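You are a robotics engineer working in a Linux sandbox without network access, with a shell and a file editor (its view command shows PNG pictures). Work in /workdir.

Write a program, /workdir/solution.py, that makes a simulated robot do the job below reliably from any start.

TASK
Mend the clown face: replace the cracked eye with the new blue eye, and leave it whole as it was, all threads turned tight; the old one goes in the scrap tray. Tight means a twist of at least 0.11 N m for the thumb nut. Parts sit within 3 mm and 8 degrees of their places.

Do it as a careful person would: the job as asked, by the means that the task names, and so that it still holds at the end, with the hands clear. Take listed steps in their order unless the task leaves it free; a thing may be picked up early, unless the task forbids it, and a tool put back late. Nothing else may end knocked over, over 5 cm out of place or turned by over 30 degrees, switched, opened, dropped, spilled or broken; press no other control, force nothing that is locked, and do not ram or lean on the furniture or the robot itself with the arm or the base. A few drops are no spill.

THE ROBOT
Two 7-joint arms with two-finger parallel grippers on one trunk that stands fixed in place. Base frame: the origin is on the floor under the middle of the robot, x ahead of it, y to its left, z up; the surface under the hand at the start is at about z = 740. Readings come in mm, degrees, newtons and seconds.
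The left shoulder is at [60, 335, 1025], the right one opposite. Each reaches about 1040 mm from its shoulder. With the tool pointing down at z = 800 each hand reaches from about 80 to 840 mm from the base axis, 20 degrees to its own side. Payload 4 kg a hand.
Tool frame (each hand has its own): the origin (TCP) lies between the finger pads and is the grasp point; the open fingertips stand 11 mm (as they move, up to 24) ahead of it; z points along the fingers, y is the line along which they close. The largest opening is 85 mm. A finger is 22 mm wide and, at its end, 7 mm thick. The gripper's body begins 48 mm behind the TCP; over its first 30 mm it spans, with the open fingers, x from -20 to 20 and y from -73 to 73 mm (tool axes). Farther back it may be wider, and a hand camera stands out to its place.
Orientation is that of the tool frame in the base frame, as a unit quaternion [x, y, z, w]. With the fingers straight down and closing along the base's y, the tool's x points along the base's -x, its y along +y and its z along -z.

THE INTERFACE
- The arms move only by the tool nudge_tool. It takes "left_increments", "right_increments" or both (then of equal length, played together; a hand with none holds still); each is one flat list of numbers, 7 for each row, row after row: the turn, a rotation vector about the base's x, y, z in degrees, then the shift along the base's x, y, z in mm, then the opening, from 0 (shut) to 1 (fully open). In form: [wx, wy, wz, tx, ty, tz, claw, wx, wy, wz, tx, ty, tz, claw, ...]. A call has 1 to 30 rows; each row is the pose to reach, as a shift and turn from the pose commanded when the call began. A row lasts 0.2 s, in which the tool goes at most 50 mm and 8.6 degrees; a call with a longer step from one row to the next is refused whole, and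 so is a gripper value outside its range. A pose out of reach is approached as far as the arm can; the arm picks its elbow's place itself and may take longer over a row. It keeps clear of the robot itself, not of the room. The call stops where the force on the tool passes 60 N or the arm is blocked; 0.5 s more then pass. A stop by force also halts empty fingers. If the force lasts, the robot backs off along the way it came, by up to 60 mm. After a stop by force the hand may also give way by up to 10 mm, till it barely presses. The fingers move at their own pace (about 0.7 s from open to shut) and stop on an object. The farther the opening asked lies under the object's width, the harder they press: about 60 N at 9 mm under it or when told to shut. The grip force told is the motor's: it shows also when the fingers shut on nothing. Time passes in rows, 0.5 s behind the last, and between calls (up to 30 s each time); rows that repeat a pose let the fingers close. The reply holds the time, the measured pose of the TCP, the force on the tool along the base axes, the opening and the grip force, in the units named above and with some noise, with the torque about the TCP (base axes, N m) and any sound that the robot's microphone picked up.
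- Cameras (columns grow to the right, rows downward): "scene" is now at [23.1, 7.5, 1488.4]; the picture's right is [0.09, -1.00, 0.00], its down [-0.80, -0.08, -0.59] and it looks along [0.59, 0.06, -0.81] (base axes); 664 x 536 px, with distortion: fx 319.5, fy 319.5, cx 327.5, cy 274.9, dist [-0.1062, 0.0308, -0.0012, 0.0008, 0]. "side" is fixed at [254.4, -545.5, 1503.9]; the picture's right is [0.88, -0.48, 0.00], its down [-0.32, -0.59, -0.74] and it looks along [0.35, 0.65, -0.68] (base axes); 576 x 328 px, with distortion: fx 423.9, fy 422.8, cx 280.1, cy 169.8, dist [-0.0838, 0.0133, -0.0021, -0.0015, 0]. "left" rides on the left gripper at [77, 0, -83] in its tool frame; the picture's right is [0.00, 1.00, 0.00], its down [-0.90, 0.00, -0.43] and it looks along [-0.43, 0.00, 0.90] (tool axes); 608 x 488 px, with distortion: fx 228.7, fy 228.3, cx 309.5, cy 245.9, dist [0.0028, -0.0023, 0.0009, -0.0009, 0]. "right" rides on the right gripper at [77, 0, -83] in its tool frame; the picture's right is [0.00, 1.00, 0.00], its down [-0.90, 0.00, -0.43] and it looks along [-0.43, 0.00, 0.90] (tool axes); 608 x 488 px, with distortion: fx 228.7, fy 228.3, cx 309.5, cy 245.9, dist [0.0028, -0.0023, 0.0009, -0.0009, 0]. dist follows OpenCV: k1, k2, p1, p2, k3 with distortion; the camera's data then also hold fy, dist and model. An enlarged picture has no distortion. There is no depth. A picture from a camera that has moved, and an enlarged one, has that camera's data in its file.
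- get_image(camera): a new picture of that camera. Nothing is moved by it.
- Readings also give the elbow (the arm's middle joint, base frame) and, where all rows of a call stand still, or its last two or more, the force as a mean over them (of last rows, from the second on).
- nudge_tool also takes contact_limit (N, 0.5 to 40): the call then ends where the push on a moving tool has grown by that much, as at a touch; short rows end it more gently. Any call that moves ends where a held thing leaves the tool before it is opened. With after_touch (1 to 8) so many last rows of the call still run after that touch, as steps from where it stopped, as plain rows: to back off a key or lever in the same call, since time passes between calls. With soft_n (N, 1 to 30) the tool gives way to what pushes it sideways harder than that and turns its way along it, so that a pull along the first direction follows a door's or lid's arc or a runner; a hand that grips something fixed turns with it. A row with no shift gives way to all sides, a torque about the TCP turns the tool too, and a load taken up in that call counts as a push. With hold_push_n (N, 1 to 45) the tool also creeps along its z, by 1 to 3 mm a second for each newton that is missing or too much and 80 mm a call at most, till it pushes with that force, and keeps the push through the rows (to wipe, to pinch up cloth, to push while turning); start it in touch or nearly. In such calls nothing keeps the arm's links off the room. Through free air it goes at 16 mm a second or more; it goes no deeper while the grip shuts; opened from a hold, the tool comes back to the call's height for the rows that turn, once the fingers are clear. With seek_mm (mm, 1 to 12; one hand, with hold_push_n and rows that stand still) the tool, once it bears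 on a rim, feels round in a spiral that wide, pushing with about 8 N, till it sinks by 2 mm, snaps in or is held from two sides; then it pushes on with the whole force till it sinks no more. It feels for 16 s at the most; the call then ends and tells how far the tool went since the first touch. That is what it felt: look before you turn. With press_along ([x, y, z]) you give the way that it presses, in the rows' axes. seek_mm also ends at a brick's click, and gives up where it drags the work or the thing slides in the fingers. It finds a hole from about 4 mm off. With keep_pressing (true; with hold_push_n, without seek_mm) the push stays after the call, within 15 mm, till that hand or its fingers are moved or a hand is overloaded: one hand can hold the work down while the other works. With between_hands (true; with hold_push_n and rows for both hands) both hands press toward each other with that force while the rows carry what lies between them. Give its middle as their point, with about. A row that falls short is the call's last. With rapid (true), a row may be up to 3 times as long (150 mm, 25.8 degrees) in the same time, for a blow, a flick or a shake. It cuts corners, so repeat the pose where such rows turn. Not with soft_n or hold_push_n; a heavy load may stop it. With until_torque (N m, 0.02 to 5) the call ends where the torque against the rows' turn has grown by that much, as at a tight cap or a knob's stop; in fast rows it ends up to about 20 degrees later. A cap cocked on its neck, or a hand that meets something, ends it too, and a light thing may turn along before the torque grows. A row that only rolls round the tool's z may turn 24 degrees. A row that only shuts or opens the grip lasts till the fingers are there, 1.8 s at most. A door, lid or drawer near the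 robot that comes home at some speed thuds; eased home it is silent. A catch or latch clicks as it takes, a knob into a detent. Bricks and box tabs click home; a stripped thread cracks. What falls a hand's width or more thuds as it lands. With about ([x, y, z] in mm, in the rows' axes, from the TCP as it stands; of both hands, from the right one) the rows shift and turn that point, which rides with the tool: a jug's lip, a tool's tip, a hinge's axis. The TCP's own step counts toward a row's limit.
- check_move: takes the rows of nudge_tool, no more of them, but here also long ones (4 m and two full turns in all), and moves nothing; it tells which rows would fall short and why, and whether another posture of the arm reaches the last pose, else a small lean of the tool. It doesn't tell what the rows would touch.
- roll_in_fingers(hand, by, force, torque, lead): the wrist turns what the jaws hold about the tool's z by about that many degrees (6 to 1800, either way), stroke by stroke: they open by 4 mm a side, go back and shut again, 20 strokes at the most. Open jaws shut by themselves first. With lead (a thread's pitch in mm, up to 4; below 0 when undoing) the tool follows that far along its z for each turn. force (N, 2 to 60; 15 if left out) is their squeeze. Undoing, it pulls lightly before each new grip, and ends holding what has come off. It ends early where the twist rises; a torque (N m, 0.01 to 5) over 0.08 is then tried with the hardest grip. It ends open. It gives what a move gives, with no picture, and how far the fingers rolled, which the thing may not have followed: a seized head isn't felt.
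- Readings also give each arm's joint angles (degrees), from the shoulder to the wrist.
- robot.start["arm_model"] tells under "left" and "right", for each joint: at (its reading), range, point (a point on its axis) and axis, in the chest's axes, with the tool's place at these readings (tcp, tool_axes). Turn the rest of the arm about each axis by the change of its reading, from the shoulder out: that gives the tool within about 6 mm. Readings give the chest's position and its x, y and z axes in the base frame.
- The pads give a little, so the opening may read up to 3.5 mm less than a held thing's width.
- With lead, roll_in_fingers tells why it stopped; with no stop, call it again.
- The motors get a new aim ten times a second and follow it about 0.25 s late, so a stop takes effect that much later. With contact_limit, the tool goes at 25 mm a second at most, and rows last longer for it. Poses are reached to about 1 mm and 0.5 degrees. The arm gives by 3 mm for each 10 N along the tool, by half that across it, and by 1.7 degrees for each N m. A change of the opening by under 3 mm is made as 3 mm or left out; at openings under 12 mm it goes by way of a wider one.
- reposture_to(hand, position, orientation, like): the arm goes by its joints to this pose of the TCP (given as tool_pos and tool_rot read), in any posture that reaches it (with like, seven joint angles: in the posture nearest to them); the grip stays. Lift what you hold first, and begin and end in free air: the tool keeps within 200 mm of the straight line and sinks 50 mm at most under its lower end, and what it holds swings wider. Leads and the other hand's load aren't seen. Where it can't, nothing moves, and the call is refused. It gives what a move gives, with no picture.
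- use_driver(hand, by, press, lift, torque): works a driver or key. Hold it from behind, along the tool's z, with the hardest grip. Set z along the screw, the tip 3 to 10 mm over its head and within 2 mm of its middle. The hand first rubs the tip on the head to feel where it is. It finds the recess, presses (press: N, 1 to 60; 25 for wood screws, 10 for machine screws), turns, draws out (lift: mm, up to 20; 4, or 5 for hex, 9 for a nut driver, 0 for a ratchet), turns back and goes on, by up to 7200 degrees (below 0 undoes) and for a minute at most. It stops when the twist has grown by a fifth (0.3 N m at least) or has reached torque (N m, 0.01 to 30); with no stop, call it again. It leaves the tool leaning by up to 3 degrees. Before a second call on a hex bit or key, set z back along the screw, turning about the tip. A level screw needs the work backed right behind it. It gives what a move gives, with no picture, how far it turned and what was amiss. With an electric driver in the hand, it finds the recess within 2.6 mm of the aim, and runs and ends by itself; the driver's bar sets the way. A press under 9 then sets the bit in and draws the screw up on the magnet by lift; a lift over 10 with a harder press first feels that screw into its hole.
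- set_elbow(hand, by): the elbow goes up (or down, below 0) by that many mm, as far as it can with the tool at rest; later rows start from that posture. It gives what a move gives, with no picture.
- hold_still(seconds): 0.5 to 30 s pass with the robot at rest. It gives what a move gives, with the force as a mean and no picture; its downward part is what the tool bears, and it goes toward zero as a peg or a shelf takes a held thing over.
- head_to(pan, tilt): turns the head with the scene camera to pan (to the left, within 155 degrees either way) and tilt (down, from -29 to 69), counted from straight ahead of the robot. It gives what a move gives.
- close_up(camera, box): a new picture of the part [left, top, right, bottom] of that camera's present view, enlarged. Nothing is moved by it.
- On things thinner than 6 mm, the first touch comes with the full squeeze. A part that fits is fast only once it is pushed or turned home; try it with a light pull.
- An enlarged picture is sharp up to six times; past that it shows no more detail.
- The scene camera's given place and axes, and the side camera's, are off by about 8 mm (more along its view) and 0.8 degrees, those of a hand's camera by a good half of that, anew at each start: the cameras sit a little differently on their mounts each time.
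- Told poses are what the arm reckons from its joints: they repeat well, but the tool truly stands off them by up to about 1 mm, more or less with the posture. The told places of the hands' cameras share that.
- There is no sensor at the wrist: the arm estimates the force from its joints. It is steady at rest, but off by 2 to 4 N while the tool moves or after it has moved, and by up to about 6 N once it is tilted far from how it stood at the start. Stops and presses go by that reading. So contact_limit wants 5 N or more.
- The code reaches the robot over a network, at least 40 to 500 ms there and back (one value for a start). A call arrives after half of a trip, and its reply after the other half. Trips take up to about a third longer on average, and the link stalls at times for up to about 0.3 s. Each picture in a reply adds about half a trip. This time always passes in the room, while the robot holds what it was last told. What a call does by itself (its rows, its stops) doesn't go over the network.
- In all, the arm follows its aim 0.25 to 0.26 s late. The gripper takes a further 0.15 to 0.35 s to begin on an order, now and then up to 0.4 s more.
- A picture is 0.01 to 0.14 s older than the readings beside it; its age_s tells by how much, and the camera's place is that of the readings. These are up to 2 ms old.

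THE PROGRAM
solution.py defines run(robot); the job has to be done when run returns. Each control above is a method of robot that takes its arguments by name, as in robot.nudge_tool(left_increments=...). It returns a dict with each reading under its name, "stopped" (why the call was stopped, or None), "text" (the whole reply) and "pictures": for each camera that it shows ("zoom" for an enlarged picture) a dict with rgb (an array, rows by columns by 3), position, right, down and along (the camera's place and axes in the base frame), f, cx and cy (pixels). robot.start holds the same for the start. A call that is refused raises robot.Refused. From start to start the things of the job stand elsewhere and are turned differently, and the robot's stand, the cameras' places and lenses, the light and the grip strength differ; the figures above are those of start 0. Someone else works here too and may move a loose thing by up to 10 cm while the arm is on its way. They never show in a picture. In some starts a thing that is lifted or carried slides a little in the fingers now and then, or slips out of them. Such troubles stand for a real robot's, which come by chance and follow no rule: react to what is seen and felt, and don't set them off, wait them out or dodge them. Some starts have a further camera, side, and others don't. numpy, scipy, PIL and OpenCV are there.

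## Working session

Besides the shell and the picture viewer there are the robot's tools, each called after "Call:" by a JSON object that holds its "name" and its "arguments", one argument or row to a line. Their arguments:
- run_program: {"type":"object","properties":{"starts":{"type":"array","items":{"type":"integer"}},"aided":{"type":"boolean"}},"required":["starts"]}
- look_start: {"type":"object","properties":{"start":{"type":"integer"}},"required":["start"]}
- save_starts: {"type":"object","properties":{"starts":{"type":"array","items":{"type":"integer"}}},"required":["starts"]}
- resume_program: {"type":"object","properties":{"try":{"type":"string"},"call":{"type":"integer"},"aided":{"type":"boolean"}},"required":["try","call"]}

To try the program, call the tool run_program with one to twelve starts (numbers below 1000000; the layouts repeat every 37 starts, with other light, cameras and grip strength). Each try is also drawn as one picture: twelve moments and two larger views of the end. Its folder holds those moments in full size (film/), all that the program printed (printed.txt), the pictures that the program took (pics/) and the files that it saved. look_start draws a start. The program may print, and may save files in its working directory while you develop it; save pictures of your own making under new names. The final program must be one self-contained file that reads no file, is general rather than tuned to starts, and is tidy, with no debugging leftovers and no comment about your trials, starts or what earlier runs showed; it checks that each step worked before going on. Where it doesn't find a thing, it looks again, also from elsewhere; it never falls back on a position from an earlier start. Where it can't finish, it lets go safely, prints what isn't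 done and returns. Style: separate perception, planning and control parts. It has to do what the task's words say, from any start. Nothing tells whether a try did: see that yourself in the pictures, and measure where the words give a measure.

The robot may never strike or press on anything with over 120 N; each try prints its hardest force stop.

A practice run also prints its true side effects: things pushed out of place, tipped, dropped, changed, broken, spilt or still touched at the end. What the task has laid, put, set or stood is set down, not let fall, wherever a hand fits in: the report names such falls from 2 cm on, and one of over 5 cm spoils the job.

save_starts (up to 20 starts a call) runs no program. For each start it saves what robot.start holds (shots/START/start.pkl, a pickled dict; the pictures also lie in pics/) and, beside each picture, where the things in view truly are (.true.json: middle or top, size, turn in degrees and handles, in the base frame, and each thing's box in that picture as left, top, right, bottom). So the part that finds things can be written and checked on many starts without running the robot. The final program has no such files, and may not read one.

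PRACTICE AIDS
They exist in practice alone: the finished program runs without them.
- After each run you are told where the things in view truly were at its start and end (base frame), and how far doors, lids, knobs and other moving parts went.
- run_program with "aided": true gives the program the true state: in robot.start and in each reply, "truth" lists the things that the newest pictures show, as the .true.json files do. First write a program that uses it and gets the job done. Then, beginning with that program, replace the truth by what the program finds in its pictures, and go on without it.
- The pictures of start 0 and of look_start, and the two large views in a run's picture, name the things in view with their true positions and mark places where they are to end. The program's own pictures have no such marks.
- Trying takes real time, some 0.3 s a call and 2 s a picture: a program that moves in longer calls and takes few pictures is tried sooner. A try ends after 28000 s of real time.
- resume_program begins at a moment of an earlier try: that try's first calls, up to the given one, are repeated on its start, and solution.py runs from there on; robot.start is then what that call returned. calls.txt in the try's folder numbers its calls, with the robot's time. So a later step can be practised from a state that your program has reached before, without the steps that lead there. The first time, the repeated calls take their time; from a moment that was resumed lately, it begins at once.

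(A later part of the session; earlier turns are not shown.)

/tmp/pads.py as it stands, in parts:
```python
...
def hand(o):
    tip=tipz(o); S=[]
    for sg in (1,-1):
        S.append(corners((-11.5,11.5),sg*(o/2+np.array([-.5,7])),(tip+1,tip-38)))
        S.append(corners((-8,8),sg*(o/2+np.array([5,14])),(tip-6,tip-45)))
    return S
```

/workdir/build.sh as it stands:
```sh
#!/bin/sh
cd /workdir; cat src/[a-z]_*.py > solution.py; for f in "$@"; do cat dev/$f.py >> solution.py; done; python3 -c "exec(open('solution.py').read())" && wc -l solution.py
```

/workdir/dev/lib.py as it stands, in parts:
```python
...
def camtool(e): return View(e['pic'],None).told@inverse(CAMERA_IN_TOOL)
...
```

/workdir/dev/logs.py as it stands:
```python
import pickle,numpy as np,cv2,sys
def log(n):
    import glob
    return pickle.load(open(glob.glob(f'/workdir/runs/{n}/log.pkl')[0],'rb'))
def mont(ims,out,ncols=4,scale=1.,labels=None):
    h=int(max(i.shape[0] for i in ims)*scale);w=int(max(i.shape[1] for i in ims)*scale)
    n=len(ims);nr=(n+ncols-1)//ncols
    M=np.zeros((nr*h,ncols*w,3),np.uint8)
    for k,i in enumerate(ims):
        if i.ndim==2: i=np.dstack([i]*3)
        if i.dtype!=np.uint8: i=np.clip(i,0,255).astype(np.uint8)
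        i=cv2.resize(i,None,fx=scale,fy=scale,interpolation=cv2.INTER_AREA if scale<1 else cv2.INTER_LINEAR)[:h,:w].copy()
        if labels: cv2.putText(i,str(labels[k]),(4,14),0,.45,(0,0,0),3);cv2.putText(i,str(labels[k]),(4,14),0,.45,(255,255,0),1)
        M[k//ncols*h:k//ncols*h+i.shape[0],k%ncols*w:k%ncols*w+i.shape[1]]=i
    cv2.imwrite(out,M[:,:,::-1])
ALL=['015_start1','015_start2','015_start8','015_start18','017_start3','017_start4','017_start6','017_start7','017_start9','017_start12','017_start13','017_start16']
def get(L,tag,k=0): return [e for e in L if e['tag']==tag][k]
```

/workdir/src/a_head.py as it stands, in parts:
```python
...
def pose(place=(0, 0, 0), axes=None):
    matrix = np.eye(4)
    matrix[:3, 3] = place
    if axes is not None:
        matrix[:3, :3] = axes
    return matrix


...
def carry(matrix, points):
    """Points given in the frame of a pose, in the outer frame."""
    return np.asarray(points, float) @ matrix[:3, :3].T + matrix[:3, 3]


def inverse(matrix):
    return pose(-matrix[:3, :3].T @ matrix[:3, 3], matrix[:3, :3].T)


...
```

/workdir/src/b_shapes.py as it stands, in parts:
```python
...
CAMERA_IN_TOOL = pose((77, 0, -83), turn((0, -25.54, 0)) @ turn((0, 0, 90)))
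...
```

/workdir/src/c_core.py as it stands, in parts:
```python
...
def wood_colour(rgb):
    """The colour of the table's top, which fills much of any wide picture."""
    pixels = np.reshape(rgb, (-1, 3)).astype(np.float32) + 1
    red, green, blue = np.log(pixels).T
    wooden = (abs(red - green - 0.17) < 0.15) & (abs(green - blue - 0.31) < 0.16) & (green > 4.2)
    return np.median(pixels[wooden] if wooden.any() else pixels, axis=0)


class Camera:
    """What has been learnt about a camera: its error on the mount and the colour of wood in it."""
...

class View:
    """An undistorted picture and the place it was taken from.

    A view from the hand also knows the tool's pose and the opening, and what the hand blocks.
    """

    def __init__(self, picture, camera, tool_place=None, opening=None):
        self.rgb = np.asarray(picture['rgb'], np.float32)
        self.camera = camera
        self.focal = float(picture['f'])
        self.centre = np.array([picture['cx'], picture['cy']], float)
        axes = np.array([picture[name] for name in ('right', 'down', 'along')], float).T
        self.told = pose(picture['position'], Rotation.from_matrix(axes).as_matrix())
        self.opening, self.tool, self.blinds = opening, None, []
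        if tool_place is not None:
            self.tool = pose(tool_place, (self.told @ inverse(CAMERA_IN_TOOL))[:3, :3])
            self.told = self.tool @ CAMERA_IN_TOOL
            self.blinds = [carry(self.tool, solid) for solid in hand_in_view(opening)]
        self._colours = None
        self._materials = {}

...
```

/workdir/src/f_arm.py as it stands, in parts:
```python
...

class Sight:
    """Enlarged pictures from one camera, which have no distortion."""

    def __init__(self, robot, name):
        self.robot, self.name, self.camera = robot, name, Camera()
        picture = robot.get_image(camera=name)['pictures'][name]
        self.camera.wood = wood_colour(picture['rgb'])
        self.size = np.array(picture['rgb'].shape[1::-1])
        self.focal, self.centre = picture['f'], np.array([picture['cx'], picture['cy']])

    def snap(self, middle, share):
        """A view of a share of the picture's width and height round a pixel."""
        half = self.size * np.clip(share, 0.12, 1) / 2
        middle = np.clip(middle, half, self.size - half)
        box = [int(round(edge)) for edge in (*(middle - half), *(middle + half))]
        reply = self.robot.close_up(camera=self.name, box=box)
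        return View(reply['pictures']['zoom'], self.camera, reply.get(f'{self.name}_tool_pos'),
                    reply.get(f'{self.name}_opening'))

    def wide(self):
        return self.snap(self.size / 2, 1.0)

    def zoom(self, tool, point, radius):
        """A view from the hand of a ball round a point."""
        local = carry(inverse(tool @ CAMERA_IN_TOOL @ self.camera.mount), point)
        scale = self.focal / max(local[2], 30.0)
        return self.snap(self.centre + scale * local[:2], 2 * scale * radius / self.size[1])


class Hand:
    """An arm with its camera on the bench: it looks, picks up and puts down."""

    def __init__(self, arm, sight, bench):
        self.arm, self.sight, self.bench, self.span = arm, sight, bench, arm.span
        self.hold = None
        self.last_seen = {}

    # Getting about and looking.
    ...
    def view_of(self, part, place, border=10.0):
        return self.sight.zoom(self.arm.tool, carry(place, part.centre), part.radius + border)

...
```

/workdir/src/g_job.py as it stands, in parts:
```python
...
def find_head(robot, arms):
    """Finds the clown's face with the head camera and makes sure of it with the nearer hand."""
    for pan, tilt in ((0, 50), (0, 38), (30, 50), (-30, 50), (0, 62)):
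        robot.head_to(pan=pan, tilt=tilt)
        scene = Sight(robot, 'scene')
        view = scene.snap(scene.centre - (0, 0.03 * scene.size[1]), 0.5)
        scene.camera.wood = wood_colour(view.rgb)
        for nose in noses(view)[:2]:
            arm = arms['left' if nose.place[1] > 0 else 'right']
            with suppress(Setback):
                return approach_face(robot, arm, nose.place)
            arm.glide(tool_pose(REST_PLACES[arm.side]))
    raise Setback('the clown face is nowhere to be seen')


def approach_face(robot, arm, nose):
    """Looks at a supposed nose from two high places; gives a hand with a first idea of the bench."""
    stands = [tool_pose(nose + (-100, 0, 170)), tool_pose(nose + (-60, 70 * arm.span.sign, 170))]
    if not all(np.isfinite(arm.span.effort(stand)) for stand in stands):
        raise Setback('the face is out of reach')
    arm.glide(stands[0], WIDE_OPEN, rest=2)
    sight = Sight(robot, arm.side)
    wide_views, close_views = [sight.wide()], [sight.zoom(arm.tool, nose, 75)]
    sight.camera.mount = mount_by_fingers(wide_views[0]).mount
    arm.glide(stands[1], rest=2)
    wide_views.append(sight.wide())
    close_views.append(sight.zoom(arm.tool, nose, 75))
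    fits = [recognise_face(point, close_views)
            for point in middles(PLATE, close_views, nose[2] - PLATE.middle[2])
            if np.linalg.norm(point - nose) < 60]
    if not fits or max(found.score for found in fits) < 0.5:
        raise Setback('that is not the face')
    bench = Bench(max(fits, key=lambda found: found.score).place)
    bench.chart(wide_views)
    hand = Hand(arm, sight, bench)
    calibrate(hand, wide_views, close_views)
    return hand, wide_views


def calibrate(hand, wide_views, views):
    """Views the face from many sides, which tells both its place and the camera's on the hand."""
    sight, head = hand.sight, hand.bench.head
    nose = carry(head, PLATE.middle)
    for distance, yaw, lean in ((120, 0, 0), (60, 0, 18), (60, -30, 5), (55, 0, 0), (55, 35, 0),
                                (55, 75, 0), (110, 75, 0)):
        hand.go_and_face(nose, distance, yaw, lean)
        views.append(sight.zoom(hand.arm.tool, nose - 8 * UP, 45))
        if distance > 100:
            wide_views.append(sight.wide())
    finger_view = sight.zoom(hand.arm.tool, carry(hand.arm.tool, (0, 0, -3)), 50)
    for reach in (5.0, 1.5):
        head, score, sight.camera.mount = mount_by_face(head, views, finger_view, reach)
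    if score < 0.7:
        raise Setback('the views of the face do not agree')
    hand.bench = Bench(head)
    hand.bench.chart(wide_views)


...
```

Call:
{"name": "run_program", "arguments": {
  "starts": [0,8,18],
  "aided": true
}}

```text
start 0: the program ran to its end; ended at 11 s after 9 calls; force stops 0; side effects: none; picture: runs/019_start0/film.png
truly, at the start (base frame, mm): blue eye middle [614.0, -47.0, 804.0], turned -90.0 degrees; blue eye middle [492.0, 14.0, 757.0], turned 76.0 degrees; face plate middle [605.0, -65.0, 818.0], turned -90.0 degrees; cracked eye middle [614.0, -83.0, 804.0], turned -90.0 degrees; mend scrap top [593.0, 78.0, 744.0], turned -128.0 degrees; pinned hair strip middle [541.0, 254.0, 756.0], turned 0.0 degrees; pinned hair strip middle [485.0, 254.0, 756.0], turned 0.0 degrees; pinned hair strip middle [597.0, 254.0, 756.0], turned 0.0 degrees; scrap tray middle [593.0, 78.0, 751.0], turned -128.0 degrees; pinned hair strip middle [653.0, 254.0, 756.0], turned 0.0 degrees; pinned hair strip middle [709.0, 254.0, 756.0], turned 0.0 degrees; pinned hair strip middle [765.0, 254.0, 756.0], turned 0.0 degrees; leaflet middle [843.0, -70.0, 873.0], turned -84.0 degrees
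truly, at the end (base frame, mm): blue eye middle [614.0, -47.0, 804.0], turned -90.0 degrees; blue eye middle [492.0, 14.0, 757.0], turned 76.0 degrees; face plate middle [605.0, -65.0, 818.0], turned -90.0 degrees; cracked eye middle [614.0, -83.0, 804.0], turned -90.0 degrees; mend scrap top [593.0, 78.0, 744.0], turned -128.0 degrees; scrap tray middle [593.0, 78.0, 751.0], turned -128.0 degrees; pinned hair strip middle [485.0, 254.0, 756.0], turned 0.0 degrees; pinned hair strip middle [541.0, 254.0, 756.0], turned 0.0 degrees; leaflet middle [843.0, -70.0, 873.0], turned -84.0 degrees; pinned hair strip middle [597.0, 254.0, 756.0], turned 0.0 degrees; doll eye box middle [485.0, 670.0, 748.0], turned -6.0 degrees; pinned hair strip middle [653.0, 254.0, 756.0], turned 0.0 degrees
ile "solution.py", line 672, in mount_by_fingers
    pads = pad_outlines(view.opening)
  File "solution.py", line 202, in pad_outlines
    return [Outline(pad_solid(opening, side), 'dark', True, behind=link_solids(opening, side))
                    ~~~~~~~~~^^^^^^^^^^^^^^^
  File "solution.py", line 164, in pad_solid
    tip = tip_reach(opening)
  File "solution.py", line 160, in tip_reach
    return 11.4 + 57.15 * (np.sqrt(1 - (opening / 114.3 - 0.096) ** 2) - 0.7604)
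                                        ~~~~~~~~^~~~~~~
TypeError: unsupported operand type(s) for /: 'NoneType' and 'float'

start 8: the program ran to its end; ended at 14 s after 9 calls; force stops 0; side effects: none; picture: runs/019_start8/film.png
truly, at the start (base frame, mm): blue eye middle [664.0, 3.0, 804.0], turned -90.0 degrees; blue eye middle [763.0, -31.0, 757.0], turned -134.0 degrees; face plate middle [655.0, -15.0, 818.0], turned -90.0 degrees; cracked eye middle [664.0, -33.0, 804.0], turned -90.0 degrees; mend scrap top [666.0, 123.0, 744.0], turned -51.0 degrees; pinned hair strip middle [535.0, 304.0, 756.0], turned 0.0 degrees; pinned hair strip middle [591.0, 304.0, 756.0], turned 0.0 degrees; scrap tray middle [666.0, 123.0, 751.0], turned -51.0 degrees; pinned hair strip middle [647.0, 304.0, 756.0], turned 0.0 degrees; pinned hair strip middle [703.0, 304.0, 756.0], turned 0.0 degrees
truly, at the end (base frame, mm): blue eye middle [664.0, 3.0, 804.0], turned -90.0 degrees; blue eye middle [763.0, -31.0, 757.0], turned -134.0 degrees; face plate middle [655.0, -15.0, 818.0], turned -90.0 degrees; cracked eye middle [664.0, -33.0, 804.0], turned -90.0 degrees; mend scrap top [666.0, 123.0, 744.0], turned -51.0 degrees; scrap tray middle [666.0, 123.0, 751.0], turned -51.0 degrees; pinned hair strip middle [535.0, 304.0, 756.0], turned 0.0 degrees; pinned hair strip middle [591.0, 304.0, 756.0], turned 0.0 degrees; leaflet middle [914.0, -63.0, 873.0], turned -91.0 degrees; pinned hair strip middle [647.0, 304.0, 756.0], turned 0.0 degrees; pinned hair strip middle [703.0, 304.0, 756.0], turned 0.0 degrees
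ile "solution.py", line 672, in mount_by_fingers
    pads = pad_outlines(view.opening)
  File "solution.py", line 202, in pad_outlines
    return [Outline(pad_solid(opening, side), 'dark', True, behind=link_solids(opening, side))
                    ~~~~~~~~~^^^^^^^^^^^^^^^
  File "solution.py", line 164, in pad_solid
    tip = tip_reach(opening)
  File "solution.py", line 160, in tip_reach
    return 11.4 + 57.15 * (np.sqrt(1 - (opening / 114.3 - 0.096) ** 2) - 0.7604)
                                        ~~~~~~~~^~~~~~~
TypeError: unsupported operand type(s) for /: 'NoneType' and 'float'

start 18: the program ran to its end; ended at 12 s after 9 calls; force stops 0; side effects: none; picture: runs/019_start18/film.png
truly, at the start (base frame, mm): blue eye middle [714.0, 103.0, 804.0], turned -90.0 degrees; blue eye middle [694.0, -32.0, 757.0], turned 84.0 degrees; face plate middle [705.0, 85.0, 818.0], turned -90.0 degrees; mend scrap top [527.0, 29.0, 744.0], turned -60.0 degrees; scrap tray middle [527.0, 29.0, 751.0], turned -60.0 degrees; pinned hair strip middle [585.0, 404.0, 756.0], turned 0.0 degrees
truly, at the end (base frame, mm): blue eye middle [714.0, 103.0, 804.0], turned -90.0 degrees; blue eye middle [694.0, -32.0, 757.0], turned 84.0 degrees; face plate middle [705.0, 85.0, 818.0], turned -90.0 degrees; cracked eye middle [714.0, 67.0, 804.0], turned -90.0 degrees; mend scrap top [527.0, 29.0, 744.0], turned -60.0 degrees; scrap tray middle [527.0, 29.0, 751.0], turned -60.0 degrees; leaflet middle [903.0, -42.0, 873.0], turned -94.0 degrees; pinned hair strip middle [641.0, 404.0, 756.0], turned 0.0 degrees; pinned hair strip middle [585.0, 404.0, 756.0], turned 0.0 degrees; pinned hair strip middle [697.0, 404.0, 756.0], turned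 0.0 degrees; pinned hair strip middle [753.0, 404.0, 756.0], turned 0.0 degrees; pinned hair strip middle [809.0, 404.0, 756.0], turned 0.0 degrees
ile "solution.py", line 672, in mount_by_fingers
    pads = pad_outlines(view.opening)
  File "solution.py", line 202, in pad_outlines
    return [Outline(pad_solid(opening, side), 'dark', True, behind=link_solids(opening, side))
                    ~~~~~~~~~^^^^^^^^^^^^^^^
  File "solution.py", line 164, in pad_solid
    tip = tip_reach(opening)
  File "solution.py", line 160, in tip_reach
    return 11.4 + 57.15 * (np.sqrt(1 - (opening / 114.3 - 0.096) ** 2) - 0.7604)
                                        ~~~~~~~~^~~~~~~
TypeError: unsupported operand type(s) for /: 'NoneType' and 'float'
```

```bash
cd /workdir && cat > solution.py <<'E'
def run(robot):
    for r in (robot.get_image(camera='left'), robot.close_up(camera='left',box=[0,0,608,488]), robot.close_up(camera='left',box=[200,200,273,259])):
        p=list(r['pictures'].values())[0]
        print(list(r), r['text'], p['rgb'].shape, {k:v for k,v in p.items() if k in('f','cx','cy','position')})
E
```

```text
(no output)
```

Call:
{"name": "run_program", "arguments": {
  "starts": [18],
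  "aided": true
}}

```text
start 18: the program ran to its end; ended at 1 s after 3 calls; force stops 0; side effects: none; picture: runs/020_start18/film.png
truly, at the start (base frame, mm): blue eye middle [714.0, 103.0, 804.0], turned -90.0 degrees; blue eye middle [694.0, -32.0, 757.0], turned 84.0 degrees; face plate middle [705.0, 85.0, 818.0], turned -90.0 degrees; mend scrap top [527.0, 29.0, 744.0], turned -60.0 degrees; scrap tray middle [527.0, 29.0, 751.0], turned -60.0 degrees; pinned hair strip middle [585.0, 404.0, 756.0], turned 0.0 degrees
truly, at the end (base frame, mm): blue eye middle [714.0, 103.0, 804.0], turned -90.0 degrees; blue eye middle [694.0, -32.0, 757.0], turned 84.0 degrees; face plate middle [705.0, 85.0, 818.0], turned -90.0 degrees; mend scrap top [527.0, 29.0, 744.0], turned -60.0 degrees; scrap tray middle [527.0, 29.0, 751.0], turned -60.0 degrees; pinned hair strip middle [585.0, 404.0, 756.0], turned 0.0 degrees
['stopped', 'text', 'taken', 'truth', 'pictures'] taken (488, 608, 3) {'position': array([ 315.9,  240.2, 1189.8]), 'f': 228.7, 'cx': 309.5, 'cy': 245.9}
['stopped', 'text', '0.98 times; it has an f, cx and cy of its own', 'truth', 'pictures'] 0.98 times; it has an f, cx and cy of its own (486, 608, 3) {'position': array([ 315.9,  240.2, 1189.8]), 'f': 224.4, 'cx': 307.7, 'cy': 246.1}
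['stopped', 'text', '8.23 times; it has an f, cx and cy of its own', 'truth', 'pictures'] 8.23 times; it has an f, cx and cy of its own (486, 608, 3) {'position': array([ 316. ,  240.1, 1189.8]), 'f': 1882.4, 'cx': 904.1, 'cy': 378.3}
```

```bash
cd /workdir && cat > /tmp/a.py <<'E'
exec(open('/workdir/dev/lib.py').read())
for n in ALL[:6]:
    L=log(n); d={}
    for e in L:
        if e['tag'] in('scene',) or e['pic']['rgb'].shape[1]!=608 or np.linalg.norm(e['pic']['position']-e['p'])>200: continue
        d.setdefault(e['tag'].split()[0],[]).append(camtool(e)[:3,3]-e['p'])
    print(n,*['%s%s±%.2f'%(k,np.mean(v,0).round(1),np.std(v,0).max()) for k,v in d.items() if k in('calib','look','gripped','unscrew','over','in','tight')])
E
python3 /tmp/a.py; wc -l src/*
```

```text
015_start1 calib[-0.2  0.2 -0.3]±0.23 look[-0.1  0.2 -0.2]±0.20 gripped[-0.2  0.1 -0.2]±0.15 unscrew[-0.4  0.  -0.4]±0.34 over[-0.3  0.1 -0.3]±0.24 in[-0.2 -0.  -0.2]±0.23 tight[-0.3  0.1 -0.1]±0.15
015_start2 calib[ 1.5 -0.   0.4]±0.36 look[1.5 0.  0.4]±0.13 gripped[1.6 0.1 0.4]±0.20 unscrew[ 1.8 -0.3  0.3]±0.23 over[ 1.4 -0.1 -0.2]±0.64 in[1.6 0.  0.5]±0.15 tight[1.6 0.  0.3]±0.13
015_start8 calib[ 1.3 -0.3  0.3]±0.36 look[ 1.3 -0.2  0.4]±0.16 gripped[ 1.4 -0.2  0.2]±0.18 unscrew[ 1.2 -0.2  0.4]±0.34 over[ 1.2 -0.4 -0.2]±0.59 in[ 1.3 -0.1  0.3]±0.20 tight[ 1.2 -0.2  0.2]±0.16
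015_start18 calib[-0.1  0.3 -0.2]±0.57 look[ 0.1  0.5 -0.2]±0.29 gripped[ 0.1  0.4 -0.2]±0.18 unscrew[ 0.   0.  -0.6]±0.34 over[ 0.   0.4 -0.4]±0.18 in[ 0.1  0.4 -0.3]±0.20 tight[ 0.4  0.4 -0.4]±0.21
017_start3 calib[-0.8 -0.7  0.2]±0.49 look[-0.9 -0.6  0.3]±0.23 gripped[-0.8 -0.6  0.3]±0.18 unscrew[-0.8 -0.5  0.1]±0.35 over[-1.  -0.6  0. ]±0.35 in[-0.7 -0.7  0.3]±0.23 tight[-0.9 -0.6  0.1]±0.15
017_start4 calib[-0.1 -0.1 -0.2]±0.25 look[-0.  -0.1 -0.1]±0.21 gripped[-0.1 -0.1 -0.3]±0.17 unscrew[-0.5 -0.2 -0.5]±0.38 over[ 0.  -0.1 -0.2]±0.15 in[-0.1 -0.  -0.1]±0.18 tight[-0.2 -0.  -0.3]±0.19
  131 src/a_head.py
  190 src/b_shapes.py
  248 src/c_core.py
  148 src/d_find.py
  276 src/e_plan.py
  356 src/f_arm.py
  317 src/g_job.py
 1666 total
```

```bash
cd /workdir && cat > dev/ed.py <<'E'
def sub(p,a,b,n=1):
    p='/workdir/src/'+p; s=open(p).read(); assert s.count(a)>=1,(p,a); assert n==0 or s.count(a)==n,(p,a,s.count(a)); open(p,'w').write(s.replace(a,b))
def between(p,a,b,new):
    p='/workdir/src/'+p; s=open(p).read(); i=s.index(a); j=s.index(b,i) if b else len(s); open(p,'w').write(s[:i]+new+s[j:])
E
python3 - <<'E'
exec(open('/workdir/dev/ed.py').read())
sub('c_core.py','''class View:
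''','''def told_pose(picture):
    axes = np.array([picture[name] for name in ('right', 'down', 'along')], float).T
    return pose(picture['position'], Rotation.from_matrix(axes).as_matrix())


class View:
''')
sub('c_core.py','''        axes = np.array([picture[name] for name in ('right', 'down', 'along')], float).T
        self.told = pose(picture['position'], Rotation.from_matrix(axes).as_matrix())
''','''        self.told = told_pose(picture)
''')
between('f_arm.py','class Sight:','class Hand:','''class Sight:
    """Enlarged pictures, which have no distortion, from an arm's camera or else from the head's."""

    def __init__(self, robot, arm=None):
        self.robot, self.arm, self.camera = robot, arm, Camera()
        self.name = arm.side if arm else 'scene'
        picture = robot.get_image(camera=self.name)['pictures'][self.name]
        self.camera.wood = wood_colour(picture['rgb'])
        self.size = np.array(picture['rgb'].shape[1::-1])
        self.focal, self.centre = picture['f'], np.array([picture['cx'], picture['cy']])
        self.offsets = []

    def snap(self, middle, share):
        """A view of a share of the picture's width and height round a pixel."""
        half = self.size * np.clip(share, 0.12, 1) / 2
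        middle = np.clip(middle, half, self.size - half)
        box = [int(round(edge)) for edge in (*(middle - half), *(middle + half))]
        picture = self.robot.close_up(camera=self.name, box=box)['pictures']['zoom']
        if not self.arm:
            return View(picture, self.camera)
        # A hand camera's told place is up to date, but stands off the arm's own readings.
        tool = told_pose(picture) @ inverse(CAMERA_IN_TOOL)
        self.offsets.append((tool - self.arm.tool)[:3, 3])
        place = tool[:3, 3] - np.median(self.offsets, axis=0)
        return View(picture, self.camera, place, self.arm.opening)

    def wide(self):
        return self.snap(self.size / 2, 1.0)

    def zoom(self, point, radius):
        """A view from the hand of a ball round a point."""
        local = carry(inverse(self.arm.tool @ CAMERA_IN_TOOL @ self.camera.mount), point)
        scale = self.focal / max(local[2], 30.0)
        return self.snap(self.centre + scale * local[:2], 2 * scale * radius / self.size[1])


''')
sub('f_arm.py','zoom(self.arm.tool, ','zoom(',0)
sub('g_job.py','zoom(arm.tool, ','zoom(',0)
sub('g_job.py','zoom(hand.arm.tool, ','zoom(',0)
sub('g_job.py',"Sight(robot, 'scene')","Sight(robot)")
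sub('g_job.py',"Sight(robot, arm.side)","Sight(robot, arm)")
E
./build.sh hook; rm -f out.txt
```

```text
1765 solution.py
```

Call:
{"name": "run_program", "arguments": {
  "starts": [0,8,18],
  "aided": true
}}

```text
start 0: the program ran to its end; ended at 543 s after 296 calls; force stops 0; side effects: none; picture: runs/021_start0/film.png
truly, at the start (base frame, mm): blue eye middle [614.0, -47.0, 804.0], turned -90.0 degrees; blue eye middle [492.0, 14.0, 757.0], turned 76.0 degrees; face plate middle [605.0, -65.0, 818.0], turned -90.0 degrees; cracked eye middle [614.0, -83.0, 804.0], turned -90.0 degrees; mend scrap top [593.0, 78.0, 744.0], turned -128.0 degrees; pinned hair strip middle [541.0, 254.0, 756.0], turned 0.0 degrees; pinned hair strip middle [485.0, 254.0, 756.0], turned 0.0 degrees; pinned hair strip middle [597.0, 254.0, 756.0], turned 0.0 degrees; scrap tray middle [593.0, 78.0, 751.0], turned -128.0 degrees; pinned hair strip middle [653.0, 254.0, 756.0], turned 0.0 degrees; pinned hair strip middle [709.0, 254.0, 756.0], turned 0.0 degrees; pinned hair strip middle [765.0, 254.0, 756.0], turned 0.0 degrees; leaflet middle [843.0, -70.0, 873.0], turned -84.0 degrees
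truly, at the end (base frame, mm): blue eye middle [614.0, -47.0, 804.0], turned -90.0 degrees; blue eye middle [614.0, -83.0, 804.0], turned 26.0 degrees; face plate middle [605.0, -65.0, 818.0], turned -90.0 degrees; cracked eye middle [593.0, 79.0, 761.0], turned -38.0 degrees; mend scrap top [593.0, 78.0, 744.0], turned -128.0 degrees; pinned hair strip middle [485.0, 254.0, 756.0], turned 0.0 degrees; pinned hair strip middle [541.0, 254.0, 756.0], turned 0.0 degrees; pinned hair strip middle [597.0, 254.0, 756.0], turned 0.0 degrees; purple doll t-shirt middle [633.0, -552.0, 761.0], its own corners (two of the hem, then the upper outer ends) [[572.0, -631.0, 742.0], [622.0, -616.0, 762.0], [727.0, -631.0, 743.0], [596.0, -459.0, 741.0]], the middle of its top edge [720.0, -581.0, 748.0], 26% lying open; doll eye box middle [485.0, 670.0, 748.0], turned -6.0 degrees; pinned hair strip middle [653.0, 254.0, 756.0], turned 0.0 degrees
The clown face is mended, and the cracked eye is in the scrap tray.

start 8: the program ran to its end; ended at 290 s after 197 calls; force stops 0; side effects: none; picture: runs/021_start8/film.png
truly, at the start (base frame, mm): blue eye middle [664.0, 3.0, 804.0], turned -90.0 degrees; blue eye middle [763.0, -31.0, 757.0], turned -134.0 degrees; face plate middle [655.0, -15.0, 818.0], turned -90.0 degrees; cracked eye middle [664.0, -33.0, 804.0], turned -90.0 degrees; mend scrap top [666.0, 123.0, 744.0], turned -51.0 degrees; pinned hair strip middle [535.0, 304.0, 756.0], turned 0.0 degrees; pinned hair strip middle [591.0, 304.0, 756.0], turned 0.0 degrees; scrap tray middle [666.0, 123.0, 751.0], turned -51.0 degrees; pinned hair strip middle [647.0, 304.0, 756.0], turned 0.0 degrees; pinned hair strip middle [703.0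, 304.0, 756.0], turned 0.0 degrees
truly, at the end (base frame, mm): blue eye middle [664.0, 3.0, 804.0], turned -90.0 degrees; blue eye middle [763.0, -31.0, 757.0], turned -134.0 degrees; eye clamp middle [652.0, -15.0, 798.0], turned -90.0 degrees; face plate middle [655.0, -15.0, 818.0], turned -90.0 degrees; cracked eye middle [664.0, -33.0, 804.0], turned -90.0 degrees; mend scrap top [666.0, 123.0, 744.0], turned -51.0 degrees; pinned hair strip middle [535.0, 304.0, 756.0], turned 0.0 degrees; pinned hair strip middle [591.0, 304.0, 756.0], turned 0.0 degrees; pinned hair strip middle [647.0, 304.0, 756.0], turned 0.0 degrees
Gave up: the scrap tray is nowhere to be seen. Not done: finding the scrap tray and the new eye; taking off the face plate; telling the cracked eye from the good one; taking off the thumb nut; taking off the eye clamp; putting the cracked eye into the scrap tray; putting in the new eye; putting the eye clamp back; turning the thumb nut tight; snapping the face plate on; making sure that the cracked eye is in the tray.

start 18: the program ran to its end; ended at 575 s after 294 calls; force stops 0; side effects: none; picture: runs/021_start18/film.png
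truly, at the start (base frame, mm): blue eye middle [714.0, 103.0, 804.0], turned -90.0 degrees; blue eye middle [694.0, -32.0, 757.0], turned 84.0 degrees; face plate middle [705.0, 85.0, 818.0], turned -90.0 degrees; mend scrap top [527.0, 29.0, 744.0], turned -60.0 degrees; scrap tray middle [527.0, 29.0, 751.0], turned -60.0 degrees; pinned hair strip middle [585.0, 404.0, 756.0], turned 0.0 degrees
truly, at the end (base frame, mm): blue eye middle [714.0, 103.0, 804.0], turned -90.0 degrees; blue eye middle [715.0, 67.0, 804.0], turned 144.0 degrees; face plate middle [705.0, 85.0, 818.0], turned -89.0 degrees; cracked eye middle [528.0, 28.0, 761.0], turned -151.0 degrees; mend scrap top [527.0, 29.0, 744.0], turned -60.0 degrees; pinned hair strip middle [585.0, 404.0, 756.0], turned 0.0 degrees; pinned hair strip middle [641.0, 404.0, 756.0], turned 0.0 degrees; pinned hair strip middle [697.0, 404.0, 756.0], turned 0.0 degrees
The clown face is mended, and the cracked eye is in the scrap tray.
```

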